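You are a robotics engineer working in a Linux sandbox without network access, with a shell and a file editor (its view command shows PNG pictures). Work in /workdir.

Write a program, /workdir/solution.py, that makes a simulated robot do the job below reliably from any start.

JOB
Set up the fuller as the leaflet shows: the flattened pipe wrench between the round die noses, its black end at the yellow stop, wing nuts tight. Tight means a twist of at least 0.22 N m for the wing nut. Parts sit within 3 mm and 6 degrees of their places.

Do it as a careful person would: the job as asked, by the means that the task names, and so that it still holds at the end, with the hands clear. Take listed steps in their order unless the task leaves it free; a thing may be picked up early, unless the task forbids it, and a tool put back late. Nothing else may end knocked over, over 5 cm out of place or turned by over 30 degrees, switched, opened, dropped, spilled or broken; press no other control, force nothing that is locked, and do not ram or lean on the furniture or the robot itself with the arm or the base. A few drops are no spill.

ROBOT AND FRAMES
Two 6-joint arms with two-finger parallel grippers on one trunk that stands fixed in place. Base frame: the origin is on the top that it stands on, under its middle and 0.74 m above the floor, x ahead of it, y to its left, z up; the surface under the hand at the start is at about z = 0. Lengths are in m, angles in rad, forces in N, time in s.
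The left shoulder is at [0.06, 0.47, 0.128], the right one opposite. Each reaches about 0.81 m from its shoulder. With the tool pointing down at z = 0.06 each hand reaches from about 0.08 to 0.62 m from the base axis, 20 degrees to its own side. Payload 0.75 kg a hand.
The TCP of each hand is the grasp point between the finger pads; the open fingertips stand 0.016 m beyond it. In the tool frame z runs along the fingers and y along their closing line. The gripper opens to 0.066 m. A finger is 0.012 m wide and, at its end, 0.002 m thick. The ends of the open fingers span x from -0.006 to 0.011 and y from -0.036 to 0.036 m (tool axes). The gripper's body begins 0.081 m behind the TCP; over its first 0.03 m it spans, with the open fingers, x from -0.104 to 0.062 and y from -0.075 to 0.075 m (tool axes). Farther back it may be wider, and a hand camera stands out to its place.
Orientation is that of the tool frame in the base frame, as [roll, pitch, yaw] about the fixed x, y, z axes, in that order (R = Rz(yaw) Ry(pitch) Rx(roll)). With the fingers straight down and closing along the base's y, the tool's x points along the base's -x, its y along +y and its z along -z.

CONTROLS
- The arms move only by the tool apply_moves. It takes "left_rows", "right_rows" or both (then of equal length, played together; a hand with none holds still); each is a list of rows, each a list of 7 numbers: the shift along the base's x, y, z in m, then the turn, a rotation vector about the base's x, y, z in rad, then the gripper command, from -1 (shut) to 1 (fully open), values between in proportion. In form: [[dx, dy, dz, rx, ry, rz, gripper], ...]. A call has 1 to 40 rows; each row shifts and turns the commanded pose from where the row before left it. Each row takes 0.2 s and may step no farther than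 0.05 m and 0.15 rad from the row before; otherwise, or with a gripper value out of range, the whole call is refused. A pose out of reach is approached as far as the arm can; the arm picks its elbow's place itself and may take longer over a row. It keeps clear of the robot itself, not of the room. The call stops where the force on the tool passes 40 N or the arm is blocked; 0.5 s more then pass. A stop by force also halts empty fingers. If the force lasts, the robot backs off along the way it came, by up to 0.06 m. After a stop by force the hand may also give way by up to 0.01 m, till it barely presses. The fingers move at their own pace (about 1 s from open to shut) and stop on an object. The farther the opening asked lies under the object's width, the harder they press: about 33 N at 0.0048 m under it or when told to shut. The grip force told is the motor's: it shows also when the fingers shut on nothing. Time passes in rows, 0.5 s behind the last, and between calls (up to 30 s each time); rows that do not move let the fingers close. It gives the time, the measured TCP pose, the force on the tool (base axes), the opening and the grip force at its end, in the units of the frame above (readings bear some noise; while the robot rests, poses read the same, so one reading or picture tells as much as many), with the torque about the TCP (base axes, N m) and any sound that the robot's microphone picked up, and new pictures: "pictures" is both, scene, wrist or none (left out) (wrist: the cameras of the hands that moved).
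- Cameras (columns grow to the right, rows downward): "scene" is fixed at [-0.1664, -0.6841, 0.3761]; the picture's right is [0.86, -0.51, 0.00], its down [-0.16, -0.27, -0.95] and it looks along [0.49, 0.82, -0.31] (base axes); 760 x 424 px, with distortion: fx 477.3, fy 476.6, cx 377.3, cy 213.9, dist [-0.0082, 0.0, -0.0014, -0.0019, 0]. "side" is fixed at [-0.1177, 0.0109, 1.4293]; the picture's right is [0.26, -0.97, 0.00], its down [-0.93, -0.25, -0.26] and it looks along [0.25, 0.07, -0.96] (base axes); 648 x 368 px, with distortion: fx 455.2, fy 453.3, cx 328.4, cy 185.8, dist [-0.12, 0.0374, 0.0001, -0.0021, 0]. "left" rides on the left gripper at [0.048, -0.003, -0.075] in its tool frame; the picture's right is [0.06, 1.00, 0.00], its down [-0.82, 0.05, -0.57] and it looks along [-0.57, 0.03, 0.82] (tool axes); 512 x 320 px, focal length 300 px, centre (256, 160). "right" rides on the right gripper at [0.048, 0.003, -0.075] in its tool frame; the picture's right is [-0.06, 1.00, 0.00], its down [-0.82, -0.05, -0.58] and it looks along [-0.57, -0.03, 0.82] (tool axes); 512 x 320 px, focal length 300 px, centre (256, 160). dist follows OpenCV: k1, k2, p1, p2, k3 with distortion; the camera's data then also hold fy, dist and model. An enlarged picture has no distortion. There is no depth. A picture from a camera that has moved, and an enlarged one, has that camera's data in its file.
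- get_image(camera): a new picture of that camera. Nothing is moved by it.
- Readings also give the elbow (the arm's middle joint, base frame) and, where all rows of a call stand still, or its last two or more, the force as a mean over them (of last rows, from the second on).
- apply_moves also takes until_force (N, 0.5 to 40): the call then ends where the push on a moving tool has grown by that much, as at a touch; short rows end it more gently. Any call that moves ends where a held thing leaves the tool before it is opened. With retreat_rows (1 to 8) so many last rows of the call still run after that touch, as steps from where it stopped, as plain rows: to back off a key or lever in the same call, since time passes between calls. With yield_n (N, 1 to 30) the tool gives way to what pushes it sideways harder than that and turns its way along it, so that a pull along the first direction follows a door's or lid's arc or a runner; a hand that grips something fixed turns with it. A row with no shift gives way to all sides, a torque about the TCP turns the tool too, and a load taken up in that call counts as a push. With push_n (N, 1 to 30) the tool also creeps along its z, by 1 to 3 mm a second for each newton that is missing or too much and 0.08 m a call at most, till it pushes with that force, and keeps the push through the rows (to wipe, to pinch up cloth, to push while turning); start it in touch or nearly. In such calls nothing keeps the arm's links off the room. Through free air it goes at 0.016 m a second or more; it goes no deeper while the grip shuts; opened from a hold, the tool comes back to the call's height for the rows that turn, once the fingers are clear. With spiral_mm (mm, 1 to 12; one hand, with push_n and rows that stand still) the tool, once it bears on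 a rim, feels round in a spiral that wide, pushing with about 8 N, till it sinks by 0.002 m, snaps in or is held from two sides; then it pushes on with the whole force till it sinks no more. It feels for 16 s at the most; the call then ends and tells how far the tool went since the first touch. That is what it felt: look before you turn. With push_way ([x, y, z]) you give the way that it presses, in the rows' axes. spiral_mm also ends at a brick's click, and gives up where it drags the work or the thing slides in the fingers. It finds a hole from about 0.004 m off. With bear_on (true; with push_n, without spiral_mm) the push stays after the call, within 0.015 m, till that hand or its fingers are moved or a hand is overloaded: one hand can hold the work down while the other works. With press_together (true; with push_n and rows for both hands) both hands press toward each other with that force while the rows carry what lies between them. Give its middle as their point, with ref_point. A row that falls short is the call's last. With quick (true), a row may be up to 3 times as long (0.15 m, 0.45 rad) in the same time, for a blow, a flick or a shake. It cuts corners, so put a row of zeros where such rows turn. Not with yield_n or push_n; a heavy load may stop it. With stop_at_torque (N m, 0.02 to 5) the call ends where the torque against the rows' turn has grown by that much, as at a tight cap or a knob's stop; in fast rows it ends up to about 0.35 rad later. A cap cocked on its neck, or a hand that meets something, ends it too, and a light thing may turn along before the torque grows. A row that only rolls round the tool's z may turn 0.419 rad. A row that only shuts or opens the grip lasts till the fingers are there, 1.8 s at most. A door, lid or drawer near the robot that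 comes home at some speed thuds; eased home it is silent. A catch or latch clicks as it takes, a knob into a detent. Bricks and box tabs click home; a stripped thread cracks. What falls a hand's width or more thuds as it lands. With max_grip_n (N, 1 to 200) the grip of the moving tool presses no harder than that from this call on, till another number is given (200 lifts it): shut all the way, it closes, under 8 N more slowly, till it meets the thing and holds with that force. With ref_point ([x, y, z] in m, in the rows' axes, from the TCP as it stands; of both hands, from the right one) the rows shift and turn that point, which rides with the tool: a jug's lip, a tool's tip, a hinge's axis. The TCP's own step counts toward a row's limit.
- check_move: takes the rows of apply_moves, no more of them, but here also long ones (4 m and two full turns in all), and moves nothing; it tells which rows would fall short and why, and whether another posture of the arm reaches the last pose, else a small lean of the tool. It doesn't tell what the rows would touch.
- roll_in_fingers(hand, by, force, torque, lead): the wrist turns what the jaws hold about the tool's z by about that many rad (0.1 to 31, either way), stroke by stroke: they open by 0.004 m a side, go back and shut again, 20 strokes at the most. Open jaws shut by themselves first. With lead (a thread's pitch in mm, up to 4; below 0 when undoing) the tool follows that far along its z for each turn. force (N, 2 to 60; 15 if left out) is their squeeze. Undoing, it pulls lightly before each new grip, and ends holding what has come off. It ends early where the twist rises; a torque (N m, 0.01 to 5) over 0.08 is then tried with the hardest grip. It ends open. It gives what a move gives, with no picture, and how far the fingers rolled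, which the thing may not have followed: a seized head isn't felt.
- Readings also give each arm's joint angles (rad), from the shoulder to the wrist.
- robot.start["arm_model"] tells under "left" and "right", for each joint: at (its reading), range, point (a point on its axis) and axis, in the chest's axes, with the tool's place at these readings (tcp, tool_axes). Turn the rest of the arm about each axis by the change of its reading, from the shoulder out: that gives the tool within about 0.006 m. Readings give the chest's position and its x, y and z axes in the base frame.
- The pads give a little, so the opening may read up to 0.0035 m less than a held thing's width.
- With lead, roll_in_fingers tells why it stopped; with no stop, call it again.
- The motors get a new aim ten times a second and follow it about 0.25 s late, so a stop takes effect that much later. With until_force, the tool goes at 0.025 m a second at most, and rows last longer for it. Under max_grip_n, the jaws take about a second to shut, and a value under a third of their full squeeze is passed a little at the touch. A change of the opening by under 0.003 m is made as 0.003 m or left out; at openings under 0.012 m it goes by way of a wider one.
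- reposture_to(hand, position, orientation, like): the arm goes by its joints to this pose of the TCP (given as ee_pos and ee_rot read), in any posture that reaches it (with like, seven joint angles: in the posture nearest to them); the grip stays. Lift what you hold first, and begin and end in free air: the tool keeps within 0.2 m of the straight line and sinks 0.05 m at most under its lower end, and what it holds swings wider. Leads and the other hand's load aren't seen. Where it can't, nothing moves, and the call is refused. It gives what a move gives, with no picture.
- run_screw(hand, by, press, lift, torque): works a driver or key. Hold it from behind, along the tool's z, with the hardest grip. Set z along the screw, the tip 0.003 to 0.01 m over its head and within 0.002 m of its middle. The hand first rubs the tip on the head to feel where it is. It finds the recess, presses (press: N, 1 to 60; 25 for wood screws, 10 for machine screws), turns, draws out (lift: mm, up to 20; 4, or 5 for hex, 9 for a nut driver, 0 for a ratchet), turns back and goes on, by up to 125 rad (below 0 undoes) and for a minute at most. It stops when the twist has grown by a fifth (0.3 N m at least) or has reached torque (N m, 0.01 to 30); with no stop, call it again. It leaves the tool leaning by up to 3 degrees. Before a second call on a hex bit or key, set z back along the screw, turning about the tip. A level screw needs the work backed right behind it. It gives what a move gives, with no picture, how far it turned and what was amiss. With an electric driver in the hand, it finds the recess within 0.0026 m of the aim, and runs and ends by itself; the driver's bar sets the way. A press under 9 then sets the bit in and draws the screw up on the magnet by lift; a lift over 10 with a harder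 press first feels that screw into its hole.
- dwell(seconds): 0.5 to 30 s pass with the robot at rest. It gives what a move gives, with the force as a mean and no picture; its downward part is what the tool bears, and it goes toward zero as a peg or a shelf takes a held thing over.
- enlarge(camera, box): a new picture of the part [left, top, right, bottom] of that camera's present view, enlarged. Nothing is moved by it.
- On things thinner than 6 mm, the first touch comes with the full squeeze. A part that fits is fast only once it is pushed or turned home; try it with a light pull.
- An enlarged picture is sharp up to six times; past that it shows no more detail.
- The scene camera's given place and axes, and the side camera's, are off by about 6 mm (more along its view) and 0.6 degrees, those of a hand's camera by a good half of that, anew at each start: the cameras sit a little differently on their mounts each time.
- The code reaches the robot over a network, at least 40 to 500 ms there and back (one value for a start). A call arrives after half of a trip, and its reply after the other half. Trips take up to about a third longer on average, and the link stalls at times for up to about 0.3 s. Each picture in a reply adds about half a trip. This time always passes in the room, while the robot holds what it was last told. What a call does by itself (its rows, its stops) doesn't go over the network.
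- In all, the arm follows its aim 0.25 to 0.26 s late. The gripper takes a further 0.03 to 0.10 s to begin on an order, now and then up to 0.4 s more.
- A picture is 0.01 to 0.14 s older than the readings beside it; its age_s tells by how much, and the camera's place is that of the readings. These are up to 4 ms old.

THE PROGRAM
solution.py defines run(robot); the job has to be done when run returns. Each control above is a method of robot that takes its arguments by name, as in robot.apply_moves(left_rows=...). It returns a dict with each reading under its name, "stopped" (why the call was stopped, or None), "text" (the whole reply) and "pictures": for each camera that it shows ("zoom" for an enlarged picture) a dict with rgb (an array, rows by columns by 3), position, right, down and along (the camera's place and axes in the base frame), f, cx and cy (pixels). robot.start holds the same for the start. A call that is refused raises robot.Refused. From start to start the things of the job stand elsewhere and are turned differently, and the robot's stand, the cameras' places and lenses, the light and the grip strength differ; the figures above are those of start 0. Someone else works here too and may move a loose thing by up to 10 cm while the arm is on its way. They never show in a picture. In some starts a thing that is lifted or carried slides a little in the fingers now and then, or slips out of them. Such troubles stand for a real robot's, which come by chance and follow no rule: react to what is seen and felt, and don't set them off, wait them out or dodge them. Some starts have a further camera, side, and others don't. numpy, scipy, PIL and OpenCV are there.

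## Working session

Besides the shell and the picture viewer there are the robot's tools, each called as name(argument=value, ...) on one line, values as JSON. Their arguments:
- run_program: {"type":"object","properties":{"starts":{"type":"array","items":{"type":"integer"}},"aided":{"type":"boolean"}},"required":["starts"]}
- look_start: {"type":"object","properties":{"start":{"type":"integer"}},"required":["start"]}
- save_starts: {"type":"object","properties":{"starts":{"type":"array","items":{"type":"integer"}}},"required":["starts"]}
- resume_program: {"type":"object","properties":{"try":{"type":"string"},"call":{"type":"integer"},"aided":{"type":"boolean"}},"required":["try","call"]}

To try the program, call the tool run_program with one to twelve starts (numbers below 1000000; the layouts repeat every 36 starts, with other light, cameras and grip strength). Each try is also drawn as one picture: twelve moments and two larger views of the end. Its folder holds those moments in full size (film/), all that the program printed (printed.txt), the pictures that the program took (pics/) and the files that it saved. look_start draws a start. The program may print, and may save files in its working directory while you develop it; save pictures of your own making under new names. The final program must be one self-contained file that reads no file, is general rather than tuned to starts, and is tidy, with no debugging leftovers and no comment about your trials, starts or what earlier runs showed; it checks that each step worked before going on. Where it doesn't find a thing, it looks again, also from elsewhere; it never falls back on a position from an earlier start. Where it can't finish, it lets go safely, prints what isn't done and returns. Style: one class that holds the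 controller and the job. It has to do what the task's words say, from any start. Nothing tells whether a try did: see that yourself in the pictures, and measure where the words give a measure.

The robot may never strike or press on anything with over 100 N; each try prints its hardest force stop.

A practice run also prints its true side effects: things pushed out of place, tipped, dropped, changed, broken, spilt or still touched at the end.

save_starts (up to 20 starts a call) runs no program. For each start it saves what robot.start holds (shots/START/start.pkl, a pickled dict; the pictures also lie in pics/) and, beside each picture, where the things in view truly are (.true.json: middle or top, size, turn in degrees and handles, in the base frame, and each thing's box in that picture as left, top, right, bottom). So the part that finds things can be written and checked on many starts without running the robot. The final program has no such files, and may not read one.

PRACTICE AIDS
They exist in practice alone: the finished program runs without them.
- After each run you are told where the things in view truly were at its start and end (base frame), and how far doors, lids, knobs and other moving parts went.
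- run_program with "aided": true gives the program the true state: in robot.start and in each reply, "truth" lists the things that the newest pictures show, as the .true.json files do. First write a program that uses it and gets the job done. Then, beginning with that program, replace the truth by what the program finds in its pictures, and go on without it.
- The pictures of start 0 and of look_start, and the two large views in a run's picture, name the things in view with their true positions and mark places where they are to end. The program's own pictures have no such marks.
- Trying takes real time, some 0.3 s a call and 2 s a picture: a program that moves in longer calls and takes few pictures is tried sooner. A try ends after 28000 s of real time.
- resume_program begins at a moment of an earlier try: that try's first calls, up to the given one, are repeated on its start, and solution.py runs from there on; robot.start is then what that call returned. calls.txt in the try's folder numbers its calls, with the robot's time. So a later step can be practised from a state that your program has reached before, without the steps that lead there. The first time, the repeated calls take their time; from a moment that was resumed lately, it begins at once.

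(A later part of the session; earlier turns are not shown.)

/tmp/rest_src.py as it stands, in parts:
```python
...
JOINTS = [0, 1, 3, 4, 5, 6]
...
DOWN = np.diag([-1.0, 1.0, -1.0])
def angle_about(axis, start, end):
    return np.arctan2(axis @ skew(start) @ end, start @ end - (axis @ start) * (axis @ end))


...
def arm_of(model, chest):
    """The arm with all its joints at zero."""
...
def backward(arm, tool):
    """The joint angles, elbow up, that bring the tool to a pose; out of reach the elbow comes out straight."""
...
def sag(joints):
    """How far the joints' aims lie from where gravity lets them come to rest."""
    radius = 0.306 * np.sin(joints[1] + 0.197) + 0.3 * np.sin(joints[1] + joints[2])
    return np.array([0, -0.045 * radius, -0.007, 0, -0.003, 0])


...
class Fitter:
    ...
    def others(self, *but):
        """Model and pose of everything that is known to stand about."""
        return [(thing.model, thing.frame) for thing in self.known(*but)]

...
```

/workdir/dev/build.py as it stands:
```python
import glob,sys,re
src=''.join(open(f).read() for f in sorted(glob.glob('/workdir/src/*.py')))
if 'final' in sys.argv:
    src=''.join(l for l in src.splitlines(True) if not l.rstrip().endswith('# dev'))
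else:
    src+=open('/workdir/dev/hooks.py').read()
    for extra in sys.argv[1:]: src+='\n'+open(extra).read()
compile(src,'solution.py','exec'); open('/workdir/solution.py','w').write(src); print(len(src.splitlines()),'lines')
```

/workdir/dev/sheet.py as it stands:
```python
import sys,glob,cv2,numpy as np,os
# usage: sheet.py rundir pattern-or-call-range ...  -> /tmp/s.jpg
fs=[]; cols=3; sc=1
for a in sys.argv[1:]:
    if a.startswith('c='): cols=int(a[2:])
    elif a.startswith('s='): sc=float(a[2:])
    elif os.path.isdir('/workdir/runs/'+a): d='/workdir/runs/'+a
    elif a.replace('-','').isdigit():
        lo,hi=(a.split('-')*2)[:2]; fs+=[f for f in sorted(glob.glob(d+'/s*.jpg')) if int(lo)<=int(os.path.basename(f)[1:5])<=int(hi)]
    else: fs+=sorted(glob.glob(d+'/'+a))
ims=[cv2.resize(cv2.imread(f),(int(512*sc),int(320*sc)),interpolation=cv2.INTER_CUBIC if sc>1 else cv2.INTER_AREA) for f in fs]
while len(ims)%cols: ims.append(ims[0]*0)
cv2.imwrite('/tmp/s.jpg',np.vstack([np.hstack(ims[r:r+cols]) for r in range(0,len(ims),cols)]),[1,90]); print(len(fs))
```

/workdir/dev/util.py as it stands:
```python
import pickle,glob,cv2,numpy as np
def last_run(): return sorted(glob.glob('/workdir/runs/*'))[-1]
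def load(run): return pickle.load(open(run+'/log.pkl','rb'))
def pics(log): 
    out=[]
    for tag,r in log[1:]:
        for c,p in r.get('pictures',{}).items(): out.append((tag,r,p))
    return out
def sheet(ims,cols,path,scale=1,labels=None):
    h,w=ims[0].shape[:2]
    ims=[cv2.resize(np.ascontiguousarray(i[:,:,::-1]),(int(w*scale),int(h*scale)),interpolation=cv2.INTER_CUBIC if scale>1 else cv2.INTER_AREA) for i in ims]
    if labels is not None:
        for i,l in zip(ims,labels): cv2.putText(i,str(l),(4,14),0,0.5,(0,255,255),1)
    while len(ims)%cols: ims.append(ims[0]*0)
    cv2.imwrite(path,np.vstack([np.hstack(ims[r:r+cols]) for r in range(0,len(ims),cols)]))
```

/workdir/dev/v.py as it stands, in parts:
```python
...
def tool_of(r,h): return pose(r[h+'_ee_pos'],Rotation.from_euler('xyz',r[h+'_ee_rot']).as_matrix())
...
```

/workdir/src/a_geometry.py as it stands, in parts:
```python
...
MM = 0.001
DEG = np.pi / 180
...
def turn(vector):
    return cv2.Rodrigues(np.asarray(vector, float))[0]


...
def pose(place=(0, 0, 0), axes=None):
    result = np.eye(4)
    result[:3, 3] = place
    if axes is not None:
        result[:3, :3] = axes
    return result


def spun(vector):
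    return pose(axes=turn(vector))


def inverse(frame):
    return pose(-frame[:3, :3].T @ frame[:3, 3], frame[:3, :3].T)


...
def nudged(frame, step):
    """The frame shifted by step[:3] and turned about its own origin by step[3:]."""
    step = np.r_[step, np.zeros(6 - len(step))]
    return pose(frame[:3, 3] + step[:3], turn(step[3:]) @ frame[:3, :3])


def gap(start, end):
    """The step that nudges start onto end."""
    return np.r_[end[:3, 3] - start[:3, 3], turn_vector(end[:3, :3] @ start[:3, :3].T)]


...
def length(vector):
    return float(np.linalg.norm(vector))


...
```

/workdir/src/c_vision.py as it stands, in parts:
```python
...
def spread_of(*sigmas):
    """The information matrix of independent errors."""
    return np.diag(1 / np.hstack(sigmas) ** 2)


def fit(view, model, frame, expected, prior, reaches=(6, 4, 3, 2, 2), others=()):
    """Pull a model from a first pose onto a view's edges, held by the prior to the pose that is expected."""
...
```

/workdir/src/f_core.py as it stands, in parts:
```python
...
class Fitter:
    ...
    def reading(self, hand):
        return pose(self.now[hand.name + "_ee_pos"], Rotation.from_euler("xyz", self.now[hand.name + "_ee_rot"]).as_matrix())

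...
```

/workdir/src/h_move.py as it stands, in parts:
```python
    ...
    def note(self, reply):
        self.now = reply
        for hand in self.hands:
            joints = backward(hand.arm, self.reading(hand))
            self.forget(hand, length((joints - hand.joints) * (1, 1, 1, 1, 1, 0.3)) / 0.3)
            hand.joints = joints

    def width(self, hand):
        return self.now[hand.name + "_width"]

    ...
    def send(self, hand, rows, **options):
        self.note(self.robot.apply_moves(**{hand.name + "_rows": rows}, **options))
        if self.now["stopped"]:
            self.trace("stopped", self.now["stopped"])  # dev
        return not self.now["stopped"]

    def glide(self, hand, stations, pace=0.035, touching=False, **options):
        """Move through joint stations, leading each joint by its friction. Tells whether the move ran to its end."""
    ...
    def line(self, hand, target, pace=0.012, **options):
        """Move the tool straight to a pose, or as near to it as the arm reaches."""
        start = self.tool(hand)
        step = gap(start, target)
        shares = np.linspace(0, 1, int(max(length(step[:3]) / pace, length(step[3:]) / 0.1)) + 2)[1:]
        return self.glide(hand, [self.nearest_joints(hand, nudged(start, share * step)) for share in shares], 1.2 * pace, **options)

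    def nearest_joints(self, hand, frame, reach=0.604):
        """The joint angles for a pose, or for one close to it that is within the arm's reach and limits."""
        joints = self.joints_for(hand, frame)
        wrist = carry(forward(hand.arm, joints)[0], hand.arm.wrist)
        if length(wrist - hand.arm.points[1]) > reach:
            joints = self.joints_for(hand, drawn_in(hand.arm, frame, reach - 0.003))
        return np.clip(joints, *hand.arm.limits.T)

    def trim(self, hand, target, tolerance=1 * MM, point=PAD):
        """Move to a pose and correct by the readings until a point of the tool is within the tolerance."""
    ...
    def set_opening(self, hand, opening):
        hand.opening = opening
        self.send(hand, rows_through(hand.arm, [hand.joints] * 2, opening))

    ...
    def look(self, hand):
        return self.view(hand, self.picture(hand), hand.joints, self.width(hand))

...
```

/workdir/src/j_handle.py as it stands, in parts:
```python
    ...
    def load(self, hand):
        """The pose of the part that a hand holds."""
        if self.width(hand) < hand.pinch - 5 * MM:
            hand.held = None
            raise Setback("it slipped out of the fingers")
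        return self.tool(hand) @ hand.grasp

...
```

```bash
cd /workdir && grep -v CHECK runs/017_start5/trace.txt | sed 's/\[ */[/g; s/  */ /g'| cut -c1-250; tail -3 runs/017_start5/calls.txt
```

```text
3 445s nut 0.33 [0.2 -0.2 -0.8 2.4 2.2 29.6]
3 445s height 8.24
6 448s grip [0.4 0.2 8.6 -0.1 0.1] F [-4.1 -7.9 0.5] M [150. -100. 0.] w 19.80 roll -0.07 None 
7 454s turned [0.1 -1.7 8. -3. -1.9] F [-3.2 -6.1 -0.5] M [70. -10. 170.] w 19.80 roll 2.86 None 
10 463s nut 0.38 [0.1 -0.1 -1.5 -0.1 1.3 -1.7]
10 463s height 6.76
12 466s grip [-0.4 -2. 6.6 -0.1 0.3] F [0.6 0.2 5.7] M [-200. 70. -50.] w 19.80 roll -0.28 None 
13 473s turned [0.6 0.3 5.8 -1.2 -1. ] F [4. 5.2 2.7] M [30. 0. 170.] w 19.80 roll 2.92 None 
16 482s nut 0.33 [0.2 -0.1 0.3 2. 2. 5.8]
16 482s height 7.09
19 485s grip [-0.1 -0.7 6.6 0.1 0.2] F [-2.9 -4. -0.2] M [40. -180. 60.] w 19.80 roll -0.23 None 
20 492s turned [0.5 -0.6 6. -2.3 -1.1] F [-2.4 -2.9 -0.6] M [190. -30. 140.] w 19.80 roll 2.85 None 
23 501s nut 0.38 [0.1 -0.1 -1.3 2.3 0.9 -7.6]
23 501s height 5.83
26 504s grip [0.3 1.3 6.7 -0. -0. ] F [-1.6 -4. -0.5] M [170. 190. 130.] w 19.80 roll -0.27 None 
27 509s turned [-0.3 -2.9 6. -3.8 -1.9] F [-2. -8.6 1.1] M [20. -70. 140.] w 19.80 roll 2.93 None 
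30 518s nut 0.36 [0.1 -0.1 -0.4 1. 0.7 -14.9]
30 518s height 5.43
32 521s grip [-0.2 -0.4 5.4 0. -0.1] F [1.7 0. 3.7] M [-160. 20. 90.] w 19.80 roll -0.21 None 
33 526s turned [0.2 -0.9 4.6 -2. -1.3] F [2.1 1.8 2.5] M [30. 30. 150.] w 19.80 roll 2.86 None 
36 535s nut 0.39 [0. -0.1 -1.2 1.2 -0.2 2.6]
36 535s height 4.25
38 537s grip [-0.4 -2. 4.6 0. 0.2] F [-0.3 -2.9 1.5] M [50. -80. -100.] w 19.80 roll -0.29 None 
39 545s turned [0.6 0.7 3.7 -1.3 -1.2] F [2.7 2.6 0.4] M [130. -40. 180.] w 19.80 roll 2.92 None 
42 554s nut 0.37 [-0. -0.1 -0.6 2.1 0.6 7.9]
42 554s height 3.63
44 556s grip [-0. 0.4 5.3 -0. -0.3] F [1.7 0.6 3.8] M [30. 30. -10.] w 19.80 roll -0.23 None 
45 564s turned [0.3 -1.5 4.7 -2. -1.2] F [0.6 -1.7 3.7] M [80. -30. 110.] w 19.80 roll 2.83 None 
48 573s nut 0.37 [0.1 -0.1 -0.9 2.4 2. -2.8]
48 573s height 2.73
49 574s grip [0.1 0.1 3.9 0. -0.5] F [1.6 0.9 0.8] M [0. 280. -20.] w 19.80 roll -0.31 None 
50 581s turned [0.1 -1.6 3.6 -3.1 -1.8] F [-0.3 -2.3 0.2] M [90. 0. 180.] w 19.80 roll 2.90 None 
53 590s nut 0.36 [0.1 -0.1 -1.2 1.7 2. 0.8]
53 590s height 1.55
55 593s grip [-0. 0.2 3.9 0.1 -0.4] F [-3.6 -2.7 -0.8] M [10. -150. -70.] w 19.80 roll -0.25 None 
56 600s turned [0.1 -1.4 3.5 -3. -1.4] F [0.7 -0.8 2.3] M [60. -10. 170.] w 19.80 roll 2.82 None 
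59 609s nut 0.35 [0.2 -0.1 -0.7 1.4 2.2 -9.8]
59 609s height 0.84
62 612s grip [0.2 0.5 4.1 0.3 -0.1] F [-5.1 -6.5 0.6] M [120. -230. 10.] w 19.80 roll -0.32 None 
63 620s turned [-0.1 -1.9 3.3 -3.6 -1.8] F [-3.8 -7.1 0.9] M [80. 10. 160.] w 19.80 roll 2.89 None 
66 629s nut 0.36 [0. -0.1 -0.3 2.2 1.3 4. ]
66 629s height 0.58
67 630s grip [0.2 0.4 1.1 -0.1 -0.3] F [-0.4 -3. -0.8] M [200. 130. -30.] w 19.80 roll -0.25 None 
68 638s turned [-0. -1.9 1.1 -3.3 -1.6] F [-0.6 -3.9 0.2] M [-70. -250. 140.] w 19.80 roll 2.81 None 
71 647s nut 0.38 [-0.1 -0. -0.5 0.4 -0.7 -12.5]
71 647s height 0.05
74 650s grip [0. 2. 1. -0. -0.3] F [-1.5 -4.5 -0.3] M [120. -30. 80.] w 19.80 roll -0.32 None 
75 657s stopped stopped in row 20 (right hand): the torque grew by the amount asked; the commanded pose is now the measured one
75 657s turned [-0.1 0.4 0.8 -2.7 -1.6] F [1.4 2.7 1.4] M [-150. -110. -190.] w 19.50 roll 2.32 stopped in row 20 (right hand): the torque grew by the amount asked; the commanded pose is now the measured one row 20 (right hand): the torque grew by th
75 657s END cpu 3.05
349 649.1 s apply_moves
350 650.5 s apply_moves
351 657.1 s apply_moves
```

```bash
cd /workdir && ls runs/017_start5/*.pkl | tail -4; cat > dev/x_nut4.py <<'EOF'
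RESUME = "/workdir/runs/017_start5/c0075.pkl"
def st(F, hand, label):
    F.trace(label, "F", np.array(F.now[hand.name + "_ft_force"]), "M", np.array(F.now[hand.name + "_moment"]) * 1e3, "w", F.width(hand) * 1e3, "roll %.3f" % hand.joints[5], F.now["stopped"], F.now["text"][F.now["text"].find("chest axes"):][75:300].replace("\n", " | "), [k for k in F.now if "sound" in k or "heard" in k])
def EXPERIMENT(F):
    hand = F.hands[1]; part = hand.held
    F.note(F.now)
    axis = F.reading(hand)[:3, 2]
    seat = F.base.frame @ min(part.kind.goals, key=lambda g: length((F.base.frame @ g)[:3, 3] - F.load(hand)[:3, 3]))
    nut = pose(seat[:3, 3], turn(Z * angle_about(Z, X, F.load(hand)[:3, 0])))
    for k in range(24):
        F.send(hand, [[0, 0, 0, *(axis * 0.03).tolist(), -1]], pictures="wrist" if k % 3 == 0 else "none")
        st(F, hand, "cmd %.2f" % (0.03 * k + 0.03))
        if k % 3 == 0:
            view = F.view(hand, F.now["pictures"]["right"], hand.joints, F.width(hand))
            found = fit(view, part.model, F.load(hand), nut, spread_of([1 * MM] * 2, 1 * MM, [0.5 * DEG] * 2, 45 * DEG), (8, 5, 3, 2, 2), F.others())
            F.snap(view, "nut", part.model, found.frame, [], found.support, gap(nut, found.frame))
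EOF
python3 dev/build.py dev/x_nut4.py
```

```text
runs/017_start5/c0074.pkl
runs/017_start5/c0075.pkl
runs/017_start5/glides.pkl
runs/017_start5/log.pkl
1387 lines
```

resume_program(try="017_start5", call=351)

```text
start 5: the program ran to its end; ended at 677 s after 24 calls; force stops 0; side effects: wing nut is still touched; picture: runs/018_start5/film.png
truly, at the start (base frame, m): short round-nosed die middle [0.25, -0.3, 0.021], turned -90.0 degrees; stock rest middle [0.063, 0.22, 0.023], turned 165.0 degrees; flattened pipe wrench middle [0.196, 0.333, 0.008], turned 81.0 degrees; die guide middle [0.424, 0.205, 0.013], turned 134.0 degrees; long round-nosed die middle [0.32, -0.38, 0.036], turned -90.0 degrees; spacer sleeve middle [0.367, -0.216, 0.027], turned -119.0 degrees; spacer sleeve middle [0.231, -0.102, 0.027], turned 106.0 degrees; wing nut middle [0.141, -0.284, 0.012], turned -125.0 degrees; wing nut middle [0.153, -0.352, 0.012], turned -139.0 degrees; short flat die middle [0.25, -0.38, 0.021], turned -90.0 degrees; long flat die middle [0.32, -0.3, 0.036], turned -90.0 degrees; work gloves middle [0.611, 0.467, 0.013], turned -90.0 degrees; chain middle [0.61, -0.545, 0.025], turned -90.0 degrees
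truly, at the end (base frame, m): short round-nosed die middle [0.279, -0.022, 0.034], turned -89.0 degrees; stock rest middle [0.18, -0.021, 0.035], turned -90.0 degrees; flattened pipe wrench middle [0.219, -0.032, 0.059], turned -91.0 degrees; die guide middle [0.28, -0.02, 0.079], turned 90.0 degrees; long round-nosed die middle [0.32, -0.38, 0.036], turned -90.0 degrees; spacer sleeve middle [0.28, -0.096, 0.039], turned -105.0 degrees; spacer sleeve middle [0.28, 0.055, 0.039], turned 120.0 degrees; wing nut middle [0.28, -0.095, 0.09], turned 117.0 degrees; wing nut middle [0.153, -0.352, 0.012], turned -139.0 degrees; long flat die middle [0.32, -0.3, 0.036], turned -90.0 degrees; short flat die middle [0.25, -0.38, 0.021], turned -90.0 degrees; leaflet middle [0.626, -0.079, 0.133], turned -91.0 degrees; work gloves middle [0.611, 0.467, 0.013], turned -90.0 degrees
```

```bash
cd /workdir && grep -v CHECK runs/018_start5/trace.txt | sed 's/\[ */[/g; s/  */ /g'| cut -c1-250; python3 dev/sheet.py 018_start5 0-99 c=4 s=0.75
```

```text
1 658s cmd 0.03 F [-2.9 -4.3 -0.2] M [310. -60. 340.] w 19.50 roll 2.322 None []
1 658s nut 0.17 [0.2 -0.2 0.4 -0.1 0.4 7.5]
2 659s cmd 0.06 F [-0.5 -4.8 0.3] M [270. -90. 360.] w 19.50 roll 2.354 None []
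3 660s cmd 0.09 F [1.6 3.4 2.7] M [-60. -20. 370.] w 19.50 roll 2.381 None []
4 660s cmd 0.12 F [0.9 -0.6 0.3] M [90. -120. 280.] w 19.70 roll 2.420 None []
4 660s nut 0.15 [0.2 -0.2 0.4 -0.1 0.4 -91.3]
5 661s cmd 0.15 F [-1.4 -3.4 0.1] M [120. -140. 390.] w 19.70 roll 2.443 None []
6 662s cmd 0.18 F [2.5 3.2 2.8] M [-100. 10. 380.] w 19.80 roll 2.473 None []
7 663s cmd 0.21 F [0.4 -1.5 -0.9] M [-50. 110. 320.] w 19.80 roll 2.509 None []
7 663s nut 0.15 [0.3 -0.3 0.4 0.1 0.6 -143.7]
8 664s cmd 0.24 F [2.2 3.5 3.4] M [-160. -10. 330.] w 19.80 roll 2.536 None []
9 665s cmd 0.27 F [1.1 3.3 1.5] M [-50. 170. 260.] w 19.80 roll 2.570 None []
10 665s cmd 0.30 F [-2.8 -3.9 -3.6] M [250. -90. 230.] w 19.80 roll 2.604 None []
10 665s nut 0.16 [0.3 -0.3 0.3 -0.1 0.6 -210.5]
11 666s cmd 0.33 F [1.4 2.1 0. ] M [-20. 170. 220.] w 19.80 roll 2.637 None []
12 667s cmd 0.36 F [2.3 4.6 0.6] M [-110. 10. 280.] w 19.70 roll 2.659 None []
13 668s cmd 0.39 F [-0.6 -1.5 -1.2] M [90. 60. 180.] w 19.50 roll 2.700 None []
13 668s nut 0.13 [0.5 -0.3 0.3 -0.2 0.7 -352.3]
14 669s cmd 0.42 F [2.1 3.7 2.9] M [40. 10. 220.] w 19.50 roll 2.724 None []
15 669s cmd 0.45 F [-1.4 -2.8 0.2] M [180. -30. 320.] w 19.50 roll 2.761 None []
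16 670s cmd 0.48 F [1.2 -0.2 3.3] M [0. -30. 460.] w 19.50 roll 2.778 None []
16 670s nut 0.13 [0.5 -0.1 0.2 -0.3 0.7 -441.7]
17 671s cmd 0.51 F [-0.6 -1.1 2. ] M [160. -20. 520.] w 19.50 roll 2.808 None []
18 672s cmd 0.54 F [-0.2 -3. 0.2] M [440. 140. 580.] w 19.50 roll 2.844 None []
19 673s cmd 0.57 F [-0.3 -0.4 1.9] M [210. 100. 650.] w 19.50 roll 2.862 None []
19 673s nut 0.15 [0.6 -0.1 0.1 -0.4 0.8 -549. ]
20 674s cmd 0.60 F [-1.1 -3.6 -0.1] M [400. 290. 650.] w 19.50 roll 2.895 None []
21 674s cmd 0.63 F [-0.6 -3.3 0.5] M [420. 350. 730.] w 19.50 roll 2.926 None []
22 675s cmd 0.66 F [-0.7 -2.6 0. ] M [450. 390. 800.] w 19.50 roll 2.953 None []
22 675s nut 0.14 [0.6 -0.2 0.2 -0.2 1. -635. ]
23 676s cmd 0.69 F [0.1 -1.7 -0.5] M [420. 410. 890.] w 19.70 roll 2.983 None []
24 677s cmd 0.72 F [1.1 -1.2 1.7] M [80. 260. 930.] w 19.70 roll 3.006 None []
24 677s END cpu 0.76
8
```

View /tmp/s.jpg

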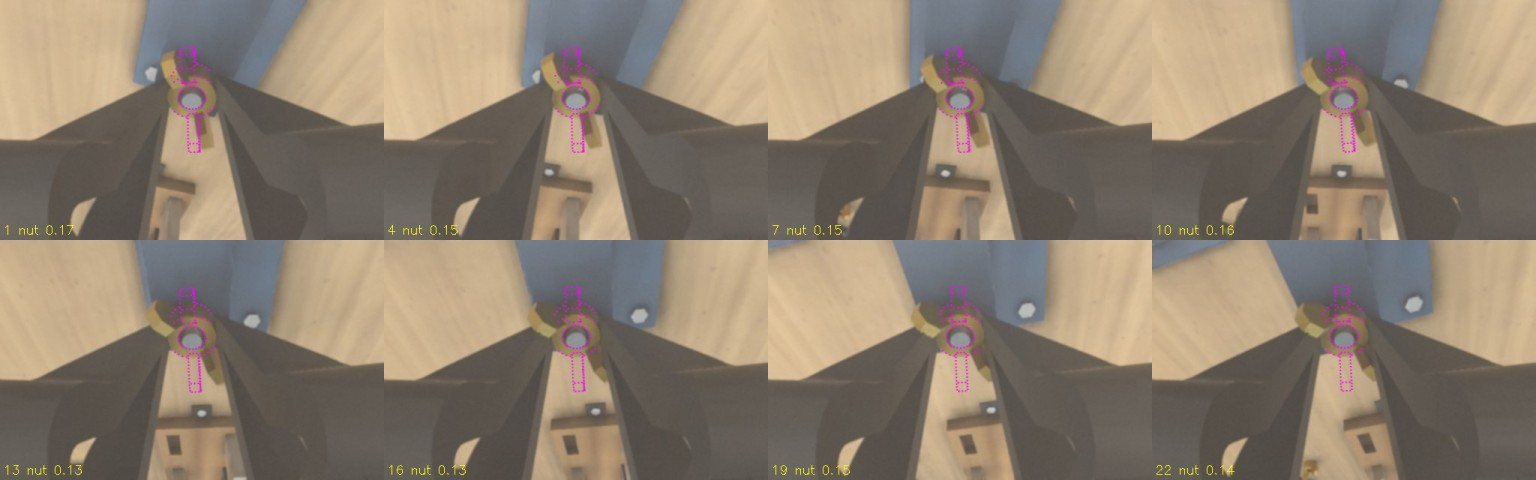

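```bash
cd /workdir && cat > dev/x_nut5.py <<'EOF'
RESUME = "/workdir/runs/017_start5/c0075.pkl"
def st(F, hand, label):
    F.trace(label, "F", np.array(F.now[hand.name + "_ft_force"]), "M", np.array(F.now[hand.name + "_moment"]) * 1e3, "w", F.width(hand) * 1e3, "roll %.3f" % hand.joints[5], F.now["stopped"], F.now["text"][F.now["text"].find("chest axes"):][75:300].replace("\n", " | "), [k for k in F.now if "sound" in k or "heard" in k])
def EXPERIMENT(F):
    hand = F.hands[1]; part = hand.held
    F.note(F.now)
    seat = F.base.frame @ min(part.kind.goals, key=lambda g: length((F.base.frame @ g)[:3, 3] - F.load(hand)[:3, 3]))
    nut = pose(seat[:3, 3], turn(Z * angle_about(Z, X, F.load(hand)[:3, 0])))
    grasp = inverse(hand.grasp)
    F.set_opening(hand, 0.062)
    F.glide(hand, [F.nearest_joints(hand, nut @ spun(Z * k * np.pi / 8) @ grasp) for k in range(1, 9)], 0.04)
    nut = nut @ spun(Z * np.pi)
    F.trim(hand, nut @ grasp)
    F.set_opening(hand, 0)
    axis = F.reading(hand)[:3, 2]
    for k in range(30):
        F.send(hand, [[0, 0, 0, *(axis * 0.06).tolist(), -1]])
        st(F, hand, "cmd %.2f" % (0.06 * k + 0.06))
    F.snap(F.look(hand), "nut", part.model, nut, [], 0, np.zeros(6))
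EOF
python3 dev/build.py dev/x_nut5.py
```

```text
1390 lines
```

resume_program(try="017_start5", call=351)

```text
start 5: the program ran to its end; ended at 691 s after 35 calls; force stops 0; side effects: wing nut is still touched; picture: runs/019_start5/film.png
truly, at the start (base frame, m): short round-nosed die middle [0.25, -0.3, 0.021], turned -90.0 degrees; stock rest middle [0.063, 0.22, 0.023], turned 165.0 degrees; flattened pipe wrench middle [0.196, 0.333, 0.008], turned 81.0 degrees; die guide middle [0.424, 0.205, 0.013], turned 134.0 degrees; long round-nosed die middle [0.32, -0.38, 0.036], turned -90.0 degrees; spacer sleeve middle [0.367, -0.216, 0.027], turned -119.0 degrees; spacer sleeve middle [0.231, -0.102, 0.027], turned 106.0 degrees; wing nut middle [0.141, -0.284, 0.012], turned -125.0 degrees; wing nut middle [0.153, -0.352, 0.012], turned -139.0 degrees; short flat die middle [0.25, -0.38, 0.021], turned -90.0 degrees; long flat die middle [0.32, -0.3, 0.036], turned -90.0 degrees; work gloves middle [0.611, 0.467, 0.013], turned -90.0 degrees; chain middle [0.61, -0.545, 0.025], turned -90.0 degrees
truly, at the end (base frame, m): short round-nosed die middle [0.279, -0.022, 0.034], turned -89.0 degrees; stock rest middle [0.18, -0.021, 0.035], turned -90.0 degrees; flattened pipe wrench middle [0.219, -0.032, 0.059], turned -91.0 degrees; die guide middle [0.28, -0.02, 0.079], turned 90.0 degrees; long round-nosed die middle [0.32, -0.38, 0.036], turned -90.0 degrees; spacer sleeve middle [0.28, -0.096, 0.039], turned -105.0 degrees; spacer sleeve middle [0.281, 0.055, 0.039], turned 120.0 degrees; wing nut middle [0.28, -0.095, 0.09], turned 68.0 degrees; wing nut middle [0.153, -0.352, 0.012], turned -139.0 degrees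; long flat die middle [0.32, -0.3, 0.036], turned -90.0 degrees; short flat die middle [0.25, -0.38, 0.021], turned -90.0 degrees; leaflet middle [0.626, -0.079, 0.133], turned -91.0 degrees; work gloves middle [0.611, 0.467, 0.013], turned -90.0 degrees
```

```bash
cd /workdir && grep -v CHECK runs/019_start5/trace.txt | sed 's/\[ */[/g; s/  */ /g'| cut -c1-250
```

```text
5 668s cmd 0.06 F [0.7 -1.5 2.2] M [-120. 120. 380.] w 19.50 roll -0.788 None []
6 669s cmd 0.12 F [0.3 -2.7 1.5] M [-30. 100. 380.] w 19.70 roll -0.725 None []
7 670s cmd 0.18 F [-1.4 -3.6 0.3] M [80. 20. 330.] w 19.80 roll -0.663 None []
8 671s cmd 0.24 F [-1.2 -4.3 0. ] M [140. -30. 270.] w 19.80 roll -0.600 None []
9 672s cmd 0.30 F [-1.3 -4.5 -0.5] M [140. -20. 210.] w 19.80 roll -0.539 None []
10 672s cmd 0.36 F [0. -6.1 -0.2] M [100. -10. 190.] w 19.70 roll -0.477 None []
11 673s cmd 0.42 F [-1.4 -5.3 -0.8] M [130. -140. 290.] w 19.50 roll -0.415 None []
12 674s cmd 0.48 F [-1.9 -5.9 -0.4] M [360. -370. 500.] w 19.70 roll -0.363 None []
13 675s cmd 0.54 F [-1.3 -7. -0.2] M [410. -220. 570.] w 19.70 roll -0.301 None []
14 675s cmd 0.60 F [-1.5 -7. -1.1] M [460. -210. 660.] w 19.70 roll -0.242 None []
15 676s cmd 0.66 F [-0.6 -6.5 -0.3] M [300. -310. 810.] w 19.80 roll -0.186 None []
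16 677s cmd 0.72 F [0.1 -5.9 0.1] M [210. -170. 910.] w 19.80 roll -0.130 None []
17 678s cmd 0.78 F [-0.1 -6.8 -0.3] M [310. -190. 1100.] w 19.80 roll -0.071 None []
18 678s cmd 0.84 F [0.3 -7.7 0.2] M [360. -140. 1240.] w 19.80 roll -0.014 None []
19 679s cmd 0.90 F [0.1 -7.6 0.2] M [540. -70. 1340.] w 19.80 roll 0.038 None []
20 680s cmd 0.96 F [0.6 -7.5 -0.4] M [540. -60. 1470.] w 19.80 roll 0.095 None []
21 681s cmd 1.02 F [-0.5 -11.6 -0.7] M [1090. -60. 1660.] w 19.80 roll 0.153 None []
22 682s cmd 1.08 F [0.8 -9.6 -0.3] M [720. -20. 1780.] w 19.80 roll 0.210 None []
23 682s cmd 1.14 F [2.1 -6.7 0. ] M [890. 70. 1950.] w 20.00 roll 0.268 None []
24 683s cmd 1.20 F [3.3 -7.8 0. ] M [920. 80. 2130.] w 20.20 roll 0.325 None []
25 684s cmd 1.26 F [1.1 -8.4 -0.3] M [400. 30. 2230.] w 20.20 roll 0.373 None []
26 684s cmd 1.32 F [0.9 -10.8 1. ] M [930. -80. 2420.] w 20.20 roll 0.426 None []
27 685s cmd 1.38 F [1.2 -9. 0.5] M [460. 10. 2590.] w 20.30 roll 0.484 None []
28 686s cmd 1.44 F [1.4 -9.9 -0.3] M [400. -50. 2680.] w 21.60 roll 0.541 None []
29 687s cmd 1.50 F [2.2 -9.2 0.3] M [150. -60. 2850.] w 21.80 roll 0.594 None []
30 688s cmd 1.56 F [2.7 -10.3 0.3] M [160. -20. 2970.] w 22.40 roll 0.657 None []
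31 688s cmd 1.62 F [3.7 -10.1 0.2] M [180. 50. 3100.] w 23.00 roll 0.707 None []
32 689s cmd 1.68 F [3.8 -9.8 -0.4] M [230. -50. 3210.] w 23.80 roll 0.765 None []
33 690s cmd 1.74 F [1.1 -13.5 -0.3] M [250. -10. 3370.] w 24.60 roll 0.822 None []
34 691s cmd 1.80 F [2.3 -11.1 1.5] M [400. -150. 3420.] w 26.70 roll 0.883 None []
35 691s nut 0.00 [0. 0. 0. 0. 0. 0.]
35 691s END cpu 0.26
```

```bash
cd /workdir && cat > dev/t_fric.py <<'EOF'
exec(open('/workdir/dev/v.py').read())
np.set_printoptions(linewidth=200,suppress=True,precision=1)
for d in sys.argv[1:]:
    G=pickle.load(open(f'/workdir/runs/{d}/glides.pkl','rb'))
    for h in ('left','right'):
        g=[x for x in G if x[0]==h and not x[8]]
        if not g: continue
        q0,qp,qt,sl,a0,a1,q1=(np.array([x[i] for x in g]) for i in range(1,8))
        sg=np.array([sag(q) for q in q1])
        r=(a1-sg-q1)*1e3; mv=(qt-q0)*1e3; last=(qt-qp)*1e3; err=(q1-qt)*1e3
        print(d,h,len(g),'rms err',np.sqrt(np.median(err**2,0))*1.48)
        for j in range(6):
            s=''
            for lo,hi in((-1e9,-20),(-20,-4),(-4,-1),(-1,1),(1,4),(4,20),(20,1e9)):
                m=(mv[:,j]>lo)&(mv[:,j]<=hi)&(np.sign(last[:,j])==np.sign(mv[:,j]))
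                s+=' | %2d %5.1f±%3.1f e%4.1f'%(m.sum(),np.median(r[m,j]),r[m,j].std(),np.median(err[m,j])) if m.sum()>1 else ' |'+' '*19
            print('  j%d'%j,s)
EOF
python3 dev/t_fric.py 014_start5 014_start25
```

```text
014_start5 left 50 rms err [2.4 6.  6.1 3.5 3.5 4.1]
  j0  |  3  -3.6±2.2 e-1.4 |  5  -4.0±8.5 e-1.0 |  5  -5.7±2.5 e 0.7 |  9   0.6±3.5 e-0.2 |  5   4.0±0.9 e 1.0 |  4   9.5±3.2 e-4.5 |  7   6.1±2.6 e-1.1
  j1  | 11 -10.1±11.8 e 2.1 |  5 -16.5±9.0 e 8.5 |                    |  4   5.3±3.0 e 0.5 |                    | 13  13.4±4.8 e-5.5 | 10   8.9±3.7 e-0.9
  j2  |  9 -10.5±6.3 e 4.5 |  6 -10.5±2.7 e 4.5 |  3  -9.6±1.4 e 3.6 |  3  -0.4±2.4 e 0.4 |  3   5.3±1.0 e 0.3 |  5   2.1±7.8 e 3.9 | 14   9.9±8.8 e-3.9
  j3  |  3  -4.7±5.3 e 2.7 |  4  -2.9±1.3 e 0.9 | 10  -3.0±3.0 e 1.0 |  7  -0.1±2.1 e-1.9 |  8   1.3±2.0 e 0.7 |  5   0.0±3.7 e 2.0 |  6   2.6±3.0 e-0.6
  j4  | 14  -1.2±7.6 e 0.2 |  6   4.7±9.1 e-5.7 |  3  -2.3±4.7 e 1.3 |  5   0.1±3.5 e-0.1 |                    |  6   0.1±3.7 e 0.9 | 10   0.0±1.9 e 1.0
  j5  |  2  -3.0±10.4 e-2.0 |  4  -5.5±3.5 e 0.5 |  7  -5.9±1.8 e 0.9 |  3  -1.0±2.3 e-0.5 | 10   6.0±2.7 e-1.0 |  8   9.0±5.4 e-4.0 |  6   7.7±4.0 e-2.7
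014_start5 right 60 rms err [2.  7.2 5.  2.5 4.8 3.4]
  j0  |  7  -4.8±3.4 e-0.2 |  3  -8.6±2.6 e 3.6 |  8  -6.1±0.9 e 1.1 | 21  -1.9±3.5 e 0.7 |  8   6.3±1.7 e-1.3 |                    |  3   8.9±2.2 e-3.9
  j1  | 13  -2.8±10.0 e-5.3 | 10 -11.9±2.8 e 3.9 |  5  -9.3±4.1 e 1.3 |  3   4.6±3.1 e 0.4 |  3  10.4±2.7 e-2.4 |  6   6.1±3.6 e 1.9 | 13  12.5±3.9 e-4.5
  j2  | 10 -12.4±3.0 e 6.4 |  5  -7.2±4.7 e 1.2 |  6  -7.2±1.0 e 1.2 |  6   3.2±3.9 e-0.3 |                    |  8   7.4±4.0 e-1.4 | 17   4.4±8.4 e 1.6
  j3  |  6  -3.9±2.9 e 1.9 |  7  -2.6±4.0 e 0.6 | 10  -1.7±2.1 e-0.3 | 20   0.3±2.9 e-0.4 |  4   2.5±3.0 e-0.5 |  4   1.2±5.8 e 0.8 |  4   0.4±3.9 e 1.6
  j4  | 19  -1.4±6.4 e 0.4 |  6  -0.9±4.5 e-0.1 |  4  -2.4±4.6 e 1.4 |  3   1.7±1.0 e-0.7 |  7   2.2±2.6 e-1.2 |  3  -0.1±2.0 e 1.1 | 12   2.0±6.2 e-1.0
  j5  |  5  -9.7±5.4 e 4.7 |  7  -6.4±5.1 e 1.4 |  9  -5.8±2.3 e 0.8 | 13   0.1±3.7 e 0.6 |  6   6.7±4.3 e-1.7 |  6   7.3±7.5 e-2.3 |  6   9.5±6.4 e-4.5
014_start25 left 35 rms err [4.  6.7 5.9 2.8 4.9 4.7]
  j0  |  5  -7.5±2.0 e 2.5 |  6  -7.7±2.9 e 2.7 |  4  -4.6±1.4 e-0.4 |  3   0.0±0.6 e-0.5 |  3   5.9±1.5 e-0.9 |  4   0.9±5.4 e 4.1 |  4   3.0±5.0 e 2.0
  j1  |  9  -4.5±7.0 e-3.6 |  6 -12.4±1.6 e 4.4 |                    |                    |  3   9.0±1.5 e-1.0 |  4  10.9±3.9 e-2.9 |  8  11.3±2.8 e-3.4
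  j2  |  8 -10.0±5.7 e 4.0 |                    |  3  -9.6±2.8 e 3.6 |  5   1.7±2.0 e 4.3 |                    |  3   6.6±2.0 e-0.6 | 11   6.5±5.7 e-0.5
  j3  |  5   1.5±4.7 e-3.5 |  6  -0.1±4.8 e-1.9 |  3  -1.3±1.0 e-0.7 |  7   0.7±2.9 e 0.6 |  2   2.4±1.3 e-0.4 |  4   3.3±2.0 e-1.3 |  3   1.2±2.5 e 0.8
  j4  | 11  -0.6±3.2 e-0.4 |  2  -3.7±1.5 e 2.7 |                    |  2   0.5±1.9 e-0.5 |  4   6.9±2.1 e-5.9 |  2  -2.1±2.5 e 3.1 |  9   2.6±5.3 e-1.6
  j5  |  5  -8.1±4.7 e 3.1 |  3  -8.0±1.2 e 3.0 |  5  -5.2±5.4 e 0.2 |  2   5.1±1.8 e-0.1 |  2   3.3±3.0 e 1.7 |  9   5.6±2.7 e-0.6 |                   
014_start25 right 35 rms err [3.4 4.8 4.5 4.3 3.7 4.4]
  j0  |  2 -12.5±4.4 e 7.5 |  3  -7.6±2.5 e 2.6 |  3  -3.3±1.4 e-1.7 |  2  -3.5±1.2 e-0.1 |  9   6.3±1.5 e-1.3 |  3   9.7±3.7 e-4.7 |  6   0.9±5.5 e 4.1
  j1  |  7  -8.2±4.3 e 0.2 |  2  -8.2±3.5 e 0.2 |  7 -10.2±1.8 e 3.0 |                    |  4   9.8±1.7 e-2.6 |                    |  9   8.0±3.2 e-0.1
  j2  |  8  -8.1±5.7 e 2.1 |  3  -6.7±1.7 e 0.7 |  3 -10.7±1.8 e 4.7 |  2   1.3±6.1 e-1.3 |  2   4.4±1.6 e 1.6 |                    | 10   6.7±5.1 e-0.7
  j3  |  3  -0.8±1.4 e-1.2 |  7  -4.7±3.8 e 2.7 |  3  -5.5±1.4 e 3.5 |  5  -0.5±1.6 e 1.4 |  2   1.6±2.1 e 0.4 |  7  -3.2±4.1 e 5.2 |  4   1.7±4.9 e 0.3
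  j4  | 12  -0.5±4.6 e-0.5 |                    |  2   1.0±0.5 e-2.0 |                    |  5   1.5±1.5 e-0.5 |  2   2.5±3.7 e-1.5 |  8   3.0±5.5 e-2.0
  j5  |  5 -11.9±4.8 e 6.9 |  4  -2.2±1.6 e-2.8 |  2   0.6±0.4 e-5.6 |  5  -1.2±3.0 e-1.3 |  5   7.5±3.4 e-2.5 |  4   7.4±1.9 e-2.4 |  5   9.7±6.3 e-4.7
```

```bash
cd /workdir && cat > dev/t_cmd.py <<'EOF'
exec(open('/workdir/dev/v.py').read())
np.set_printoptions(linewidth=220,suppress=True,precision=1)
L=pickle.load(open(f'/workdir/runs/{sys.argv[1]}/log.pkl','rb')); h=sys.argv[2]; lo,hi=int(sys.argv[3]),int(sys.argv[4])
st=L[0][2]; arm=arm_of(st['arm_model'][h],st['chest position'])
cmd=tool_of(st,h); q=backward(arm,cmd); qc=q.copy()
for n,(name,kw,r) in enumerate(L[1:],1):
    if name!='apply_moves' or h+'_rows' not in kw: continue
    for row in kw[h+'_rows']: cmd=nudged(cmd,row[:6])
    q1=backward(arm,tool_of(r,h)); qc1=backward(arm,cmd)
    tag=''
    if 'commanded pose is now' in r['text']: cmd=tool_of(r,h); tag='REBASE'
    if lo<=n<=hi: print(n,len(kw[h+'_rows']),'dcmd',np.clip((qc1-qc)*1e3,-999,999).round().astype(int),'dq',np.clip((q1-q)*1e3,-999,999).round().astype(int),'cmd-q',(qc1-q1)*1e3,'F',np.array(r[h+'_ft_force']),tag)
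    q,qc=q1,backward(arm,cmd)
EOF
python3 dev/t_cmd.py 014_start5 left 0 125 | sed 's/\[ */[/g; s/  */ /g' | head -70
```

```text
1 1 dcmd [-3 0 0 0 0 -4] dq [0 0 0 -2 0 2] cmd-q [-3.8 0.3 -0.4 1.9 0.1 -5.3] F [-1.1 -0.1 0.6] 
2 29 dcmd [851 -266 359 -92 -278 -999] dq [841 -241 333 -80 -245 -999] cmd-q [6.1 -24.7 26.2 -10. -33. -5.2] F [4.6 -5.6 5. ] 
3 1 dcmd [0 0 0 0 0 0] dq [0 0 1 0 0 -1] cmd-q [5.9 -24.3 25.6 -10.1 -32.7 -4.4] F [5. -4.8 3.9] 
4 9 dcmd [42 106 -101 -62 158 999] dq [36 81 -75 -53 141 999] cmd-q [12.5 -0.1 -0.4 -19. -15.9 13.8] F [-2.9 5. -5.7] 
5 1 dcmd [0 0 0 0 0 0] dq [0 0 -1 0 0 0] cmd-q [12.3 -0.4 0.2 -19. -16.3 13.7] F [-3.2 5.5 -5.1] 
6 9 dcmd [-65 95 -108 83 133 999] dq [-53 86 -98 73 117 999] cmd-q [-0.3 8.3 -9.8 -9.1 -0.7 10.4] F [-4.9 4.7 -5.1] 
7 1 dcmd [0 0 0 0 0 0] dq [0 1 -1 0 0 1] cmd-q [-0.2 7.8 -8.8 -9.2 -1.1 9.5] F [-4.4 5. -5.7] 
8 9 dcmd [-97 0 10 151 0 984] dq [-83 1 0 132 2 993] cmd-q [-14. 6.6 1.4 9.4 -3.2 0.8] F [-1.8 2.2 -0.8] 
9 1 dcmd [0 0 0 0 0 0] dq [0 0 0 0 0 1] cmd-q [-14.1 6.5 1.6 9.3 -3.1 -0.4] F [-2.4 1.1 -0.4] 
10 9 dcmd [-57 -103 98 84 -135 995] dq [-47 -78 77 68 -117 999] cmd-q [-23.8 -18.3 21.7 25.2 -21.4 -9.7] F [4.1 -5.5 4.3] 
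11 1 dcmd [0 0 0 0 0 0] dq [-1 0 1 2 0 1] cmd-q [-22.4 -18.2 21. 23.2 -20.9 -10.7] F [4.8 -4.8 5.1] 
12 9 dcmd [56 -94 96 -74 -148 999] dq [39 -90 89 -62 -130 999] cmd-q [-6. -22.8 28.2 10.6 -38.3 -6. ] F [4. -1.8 2.7] 
13 1 dcmd [0 0 0 0 0 0] dq [3 0 0 -3 0 5] cmd-q [-9. -22.8 28. 14. -38.4 -10.8] F [3.5 -2.1 1.8] 
15 10 dcmd [-903 -268 338 -72 75 -999] dq [-885 -291 350 -76 57 -999] cmd-q [-27.4 0.1 15.4 18.3 -20.1 -25.5] F [4.2 -0.3 2.9] 
74 40 dcmd [999 411 104 220 -322 -999] dq [999 409 107 250 -315 -999] cmd-q [11.9 2.5 12.8 -11.5 -27.1 -3. ] F [1.6 -0.5 2.8] 
75 5 dcmd [127 37 12 27 -37 -343] dq [130 40 10 24 -34 -340] cmd-q [8.4 -0.5 15. -8.4 -30.2 -5.3] F [0.6 -1.7 2.8] 
76 1 dcmd [0 0 0 0 0 0] dq [2 0 0 -2 0 2] cmd-q [6.9 -0.9 15.2 -6.6 -30.6 -7.2] F [0.8 -1.7 3.2] 
77 4 dcmd [44 56 99 36 -155 -15] dq [46 48 100 34 -153 -12] cmd-q [5.5 6.4 14.1 -5.4 -33.4 -9.7] F [1. 0.1 2.9] 
78 1 dcmd [0 0 0 0 0 0] dq [1 1 1 1 -3 0] cmd-q [4.8 5.1 12.8 -5.9 -30.7 -9.4] F [1.3 -1.1 2.8] 
79 1 dcmd [0 0 0 0 0 0] dq [0 1 1 3 1 -3] cmd-q [4.5 4.2 11.9 -9.2 -31.8 -6.9] F [-0.1 -0.5 2.2] 
80 3 dcmd [30 52 58 25 -116 -16] dq [27 48 56 23 -114 -17] cmd-q [8.4 8.7 13.4 -7.4 -33.7 -5.8] F [0.4 -1.1 2.8] 
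81 1 dcmd [2 2 3 1 -1 3] dq [2 7 3 2 -7 0] cmd-q [8.5 3.5 13. -7.9 -28.1 -2.3] F [0.7 -0.1 2.1] 
82 1 dcmd [0 0 0 0 0 0] dq [0 3 0 1 7 -1] cmd-q [8. 0.1 13. -9.1 -34.7 -1.2] F [-0.1 1.5 2. ] 
83 1 dcmd [0 0 0 0 0 0] dq [1 -1 1 0 -3 -1] cmd-q [7.2 0.8 12.2 -8.7 -32.1 -0.3] F [0.6 0.1 3.8] 
84 4 dcmd [-4 -82 -49 -24 102 47] dq [0 -66 -34 -20 101 31] cmd-q [3.3 -14.9 -1.9 -12.6 -31.2 15. ] F [-0.3 1.1 -6.5] 
85 1 dcmd [0 0 0 0 0 0] dq [0 -1 -1 0 1 0] cmd-q [3.6 -14.3 -1.4 -12.3 -32.4 14.9] F [-1. 0.4 -7.5] 
87 29 dcmd [-31 459 -696 -201 -250 999] dq [-21 438 -687 -218 -291 999] cmd-q [-6.7 7. -10.5 4.3 8.2 -14.2] F [0.3 -2.4 2.3] 
88 1 dcmd [0 0 0 0 0 0] dq [0 1 -1 -1 2 1] cmd-q [-6.9 6.1 -9.3 5.3 6. -15. ] F [-0.1 -2.4 1.7] 
89 1 dcmd [-5 18 9 8 -15 -24] dq [-6 17 13 17 -19 -37] cmd-q [-5.8 6.9 -13.5 -3.4 10.3 -2.1] F [0. -1. 1.9] 
90 1 dcmd [0 0 0 0 0 0] dq [1 0 2 2 -1 -1] cmd-q [-6.4 6.9 -15.7 -5.4 11. -1. ] F [-0.8 -0.3 0.9] 
91 1 dcmd [8 9 5 -9 -12 12] dq [-1 8 3 -9 -8 3] cmd-q [2.5 7.3 -13.3 -5.1 6.9 8.3] F [1.3 0.2 0.8] 
92 1 dcmd [2 0 -5 1 -2 9] dq [3 1 -1 -4 -1 12] cmd-q [1.5 6.3 -17.2 0.2 5.7 5.1] F [0.8 2.9 0. ] 
93 4 dcmd [-8 20 22 9 -38 -16] dq [0 23 12 6 -35 -3] cmd-q [-6.5 3.5 -6.5 2.2 2.8 -8.3] F [-0.9 -2.4 1.3] 
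94 3 dcmd [-2 14 10 3 -24 -4] dq [-2 0 9 8 -18 -8] cmd-q [-7.4 16.7 -5.6 -2.9 -2.3 -4.7] F [0.4 0.1 12.2] 
95 1 dcmd [0 0 0 0 0 0] dq [0 0 0 0 0 0] cmd-q [-7.4 16.6 -5.7 -3. -2.1 -4.7] F [-0.5 -1. 11.4] 
96 1 dcmd [0 0 0 0 0 0] dq [0 -1 2 -2 0 0] cmd-q [-7.3 17.5 -7.4 -0.8 -1.7 -4.3] F [0.2 1.5 -0.5] 
97 4 dcmd [-11 -127 -1 -8 104 17] dq [-13 -98 6 -5 97 5] cmd-q [-4.6 -11.7 -13.7 -3.6 4.7 7.4] F [1.9 -6.6 -1.6] 
98 1 dcmd [0 0 0 0 0 0] dq [-3 -5 4 3 -3 0] cmd-q [-1.7 -7.2 -17.5 -7. 7.3 7.6] F [0.9 -4.4 -2.6] 
99 1 dcmd [0 0 0 0 0 0] dq [0 0 0 0 0 0] cmd-q [-1.7 -7.1 -17.4 -7. 7. 7.5] F [1.6 -4.3 -1.6] 
103 21 dcmd [-464 -679 823 -138 182 -999] dq [-468 -692 790 -127 222 -999] cmd-q [2.7 5.2 15.4 -18.1 -32.2 8.1] F [0.6 -1.6 3.5] 
104 1 dcmd [0 0 0 0 0 0] dq [0 0 2 0 -1 0] cmd-q [2.6 5.5 13.7 -18.1 -30.7 8.1] F [1.2 -0.9 2.9] 
105 4 dcmd [-10 98 78 7 -162 1] dq [-2 92 75 1 -152 -2] cmd-q [-5.4 11.3 16.3 -12.7 -40.5 10.6] F [0.1 -0.8 2.3] 
106 1 dcmd [0 0 0 0 0 0] dq [2 1 0 -2 -1 3] cmd-q [-7. 9.9 15.8 -10.6 -39.8 7.8] F [0.1 -1.2 4.1] 
107 1 dcmd [0 0 0 0 0 0] dq [-2 3 1 1 -2 -3] cmd-q [-5.2 7.4 15.1 -12. -38.2 10.4] F [0. -0.7 3.1] 
108 3 dcmd [-11 94 51 9 -145 -7] dq [-21 91 46 13 -134 -15] cmd-q [5.1 11.2 19.7 -16.5 -49.2 19.3] F [0. -2.4 3.6] 
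109 1 dcmd [10 -2 7 -4 -9 11] dq [0 2 10 1 -15 -1] cmd-q [15.9 7.3 15.9 -21.7 -43.4 30.9] F [2.8 -1.5 1.5] 
110 1 dcmd [11 -14 -12 -4 7 8] dq [7 -10 0 1 7 3] cmd-q [19.3 3.2 4.4 -26.3 -44.1 35.6] F [1.1 0.7 -3.8] 
111 1 dcmd [0 0 0 0 0 0] dq [1 -1 0 -1 0 1] cmd-q [18.8 3.9 4.6 -25.5 -44.3 34.5] F [1.6 -0.7 -3.7] 
112 1 dcmd [0 0 0 0 0 0] dq [1 -1 1 1 1 0] cmd-q [17.9 5.1 3.9 -26.4 -45.6 34.3] F [2.1 -0.5 0.2] 
113 5 dcmd [-3 -99 -43 1 135 -1] dq [2 -84 -38 -4 133 5] cmd-q [13.3 -9.9 -1. -21.4 -43.3 28.6] F [0.4 -0.2 -10.2] 
114 1 dcmd [0 0 0 0 0 0] dq [2 -4 0 -7 -1 6] cmd-q [11.3 -6.3 -0.7 -14.4 -42.7 22.3] F [-0.1 1.3 -9.4] 
116 40 dcmd [394 838 -999 205 999 999] dq [412 861 -999 168 999 999] cmd-q [-7.2 -28.8 26.4 23.5 -20.7 -12.7] F [-1.3 2.3 -4.9] 
117 7 dcmd [-4 112 419 -28 -482 -102] dq [-3 103 424 -25 -481 -98] cmd-q [-7.7 -20. 21.6 20.5 -22.3 -16.8] F [1.2 -1.9 1.4] 
118 1 dcmd [0 0 0 0 0 0] dq [0 0 1 0 -1 0] cmd-q [-7.7 -20.1 21.1 20.5 -21.7 -16.7] F [0.6 -2.7 0.7] 
119 1 dcmd [8 -20 72 7 -62 -4] dq [6 -3 84 6 -76 -6] cmd-q [-5.8 -37.1 9. 21.4 -8.3 -15.1] F [5.7 -15.5 -2.5] 
120 2 dcmd [-10 -20 -11 1 12 10] dq [0 -10 2 4 13 7] cmd-q [-15.6 -47. -4. 18.6 -9.2 -12.4] F [0.9 -4. -9.2] 
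121 1 dcmd [-2 -9 -12 -4 -1 -10] dq [-1 -14 -4 -4 1 -3] cmd-q [-16.4 -42.1 -11.3 19.1 -11.9 -19.6] F [-2.5 1.1 -9.6] 
122 1 dcmd [-1 16 -6 4 -2 -1] dq [0 1 -2 -1 -10 0] cmd-q [-17.1 -27.1 -14.9 23.9 -4.1 -21.3] F [1.3 -6. -3.7] 
123 1 dcmd [0 0 0 0 0 0] dq [-1 0 -1 0 8 -3] cmd-q [-16.2 -27. -13.7 23.6 -12.5 -18.6] F [-3.6 5.1 -8.1] 
124 1 dcmd [2 7 25 2 -21 -2] dq [0 -1 16 3 -30 -1] cmd-q [-13.8 -19. -5.2 22.7 -3.3 -19.9] F [2.9 -9.8 -1. ] 
125 1 dcmd [5 9 -12 -4 12 -1] dq [0 1 -2 0 11 -6] cmd-q [-8.6 -11.9 -15.1 18.5 -2.4 -14.9] F [-2. 1.6 -4. ] 
```

```bash
cd /workdir && cat > dev/x_id.py <<'EOF'
def EXPERIMENT(F):
    hand = F.hands[1]
    F.line(hand, pose((0.3, -0.1, 0.2), DOWN), 0.03)
    q0 = hand.joints.copy(); p0 = F.reading(hand)
    def st(label):
        F.trace("%-10s" % label, (hand.joints - q0) * 1e3, gap(p0, F.reading(hand))[:3] * 1e3, np.array(F.now["right_ft_force"]), (np.array(F.now["right_joint angles"])[JOINTS] * 1e3).round())
    for k in range(4):
        F.note(F.robot.dwell(seconds=0.5)); st("dwell")
    for k in range(5):
        F.send(hand, [[0] * 6 + [1]]); st("zero")
    for k in range(2):
        F.note(F.robot.dwell(seconds=2)); st("dwell2")
    for k in range(3):
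        F.send(hand, [[0] * 6 + [1]] * 10); st("zero10")
    for sgn in (-1, 1):
      for k in range(10):
        F.send(hand, [[0, 0, sgn * 0.001, 0, 0, 0, 1]]); st("z%+d" % sgn)
    for sgn in (-1, 1):
      for k in range(8):
        F.send(hand, [[0, sgn * 0.001, 0, 0, 0, 0, 1]]); st("y%+d" % sgn)
    for sgn in (-1, 1, -1, 1):
        F.send(hand, [[0, 0, sgn * 0.001, 0, 0, 0, 1]] * 15); st("slow z%+d" % sgn)
        F.note(F.robot.dwell(seconds=1)); st("dwell")
EOF
python3 dev/build.py dev/x_id.py
```

```text
1394 lines
```

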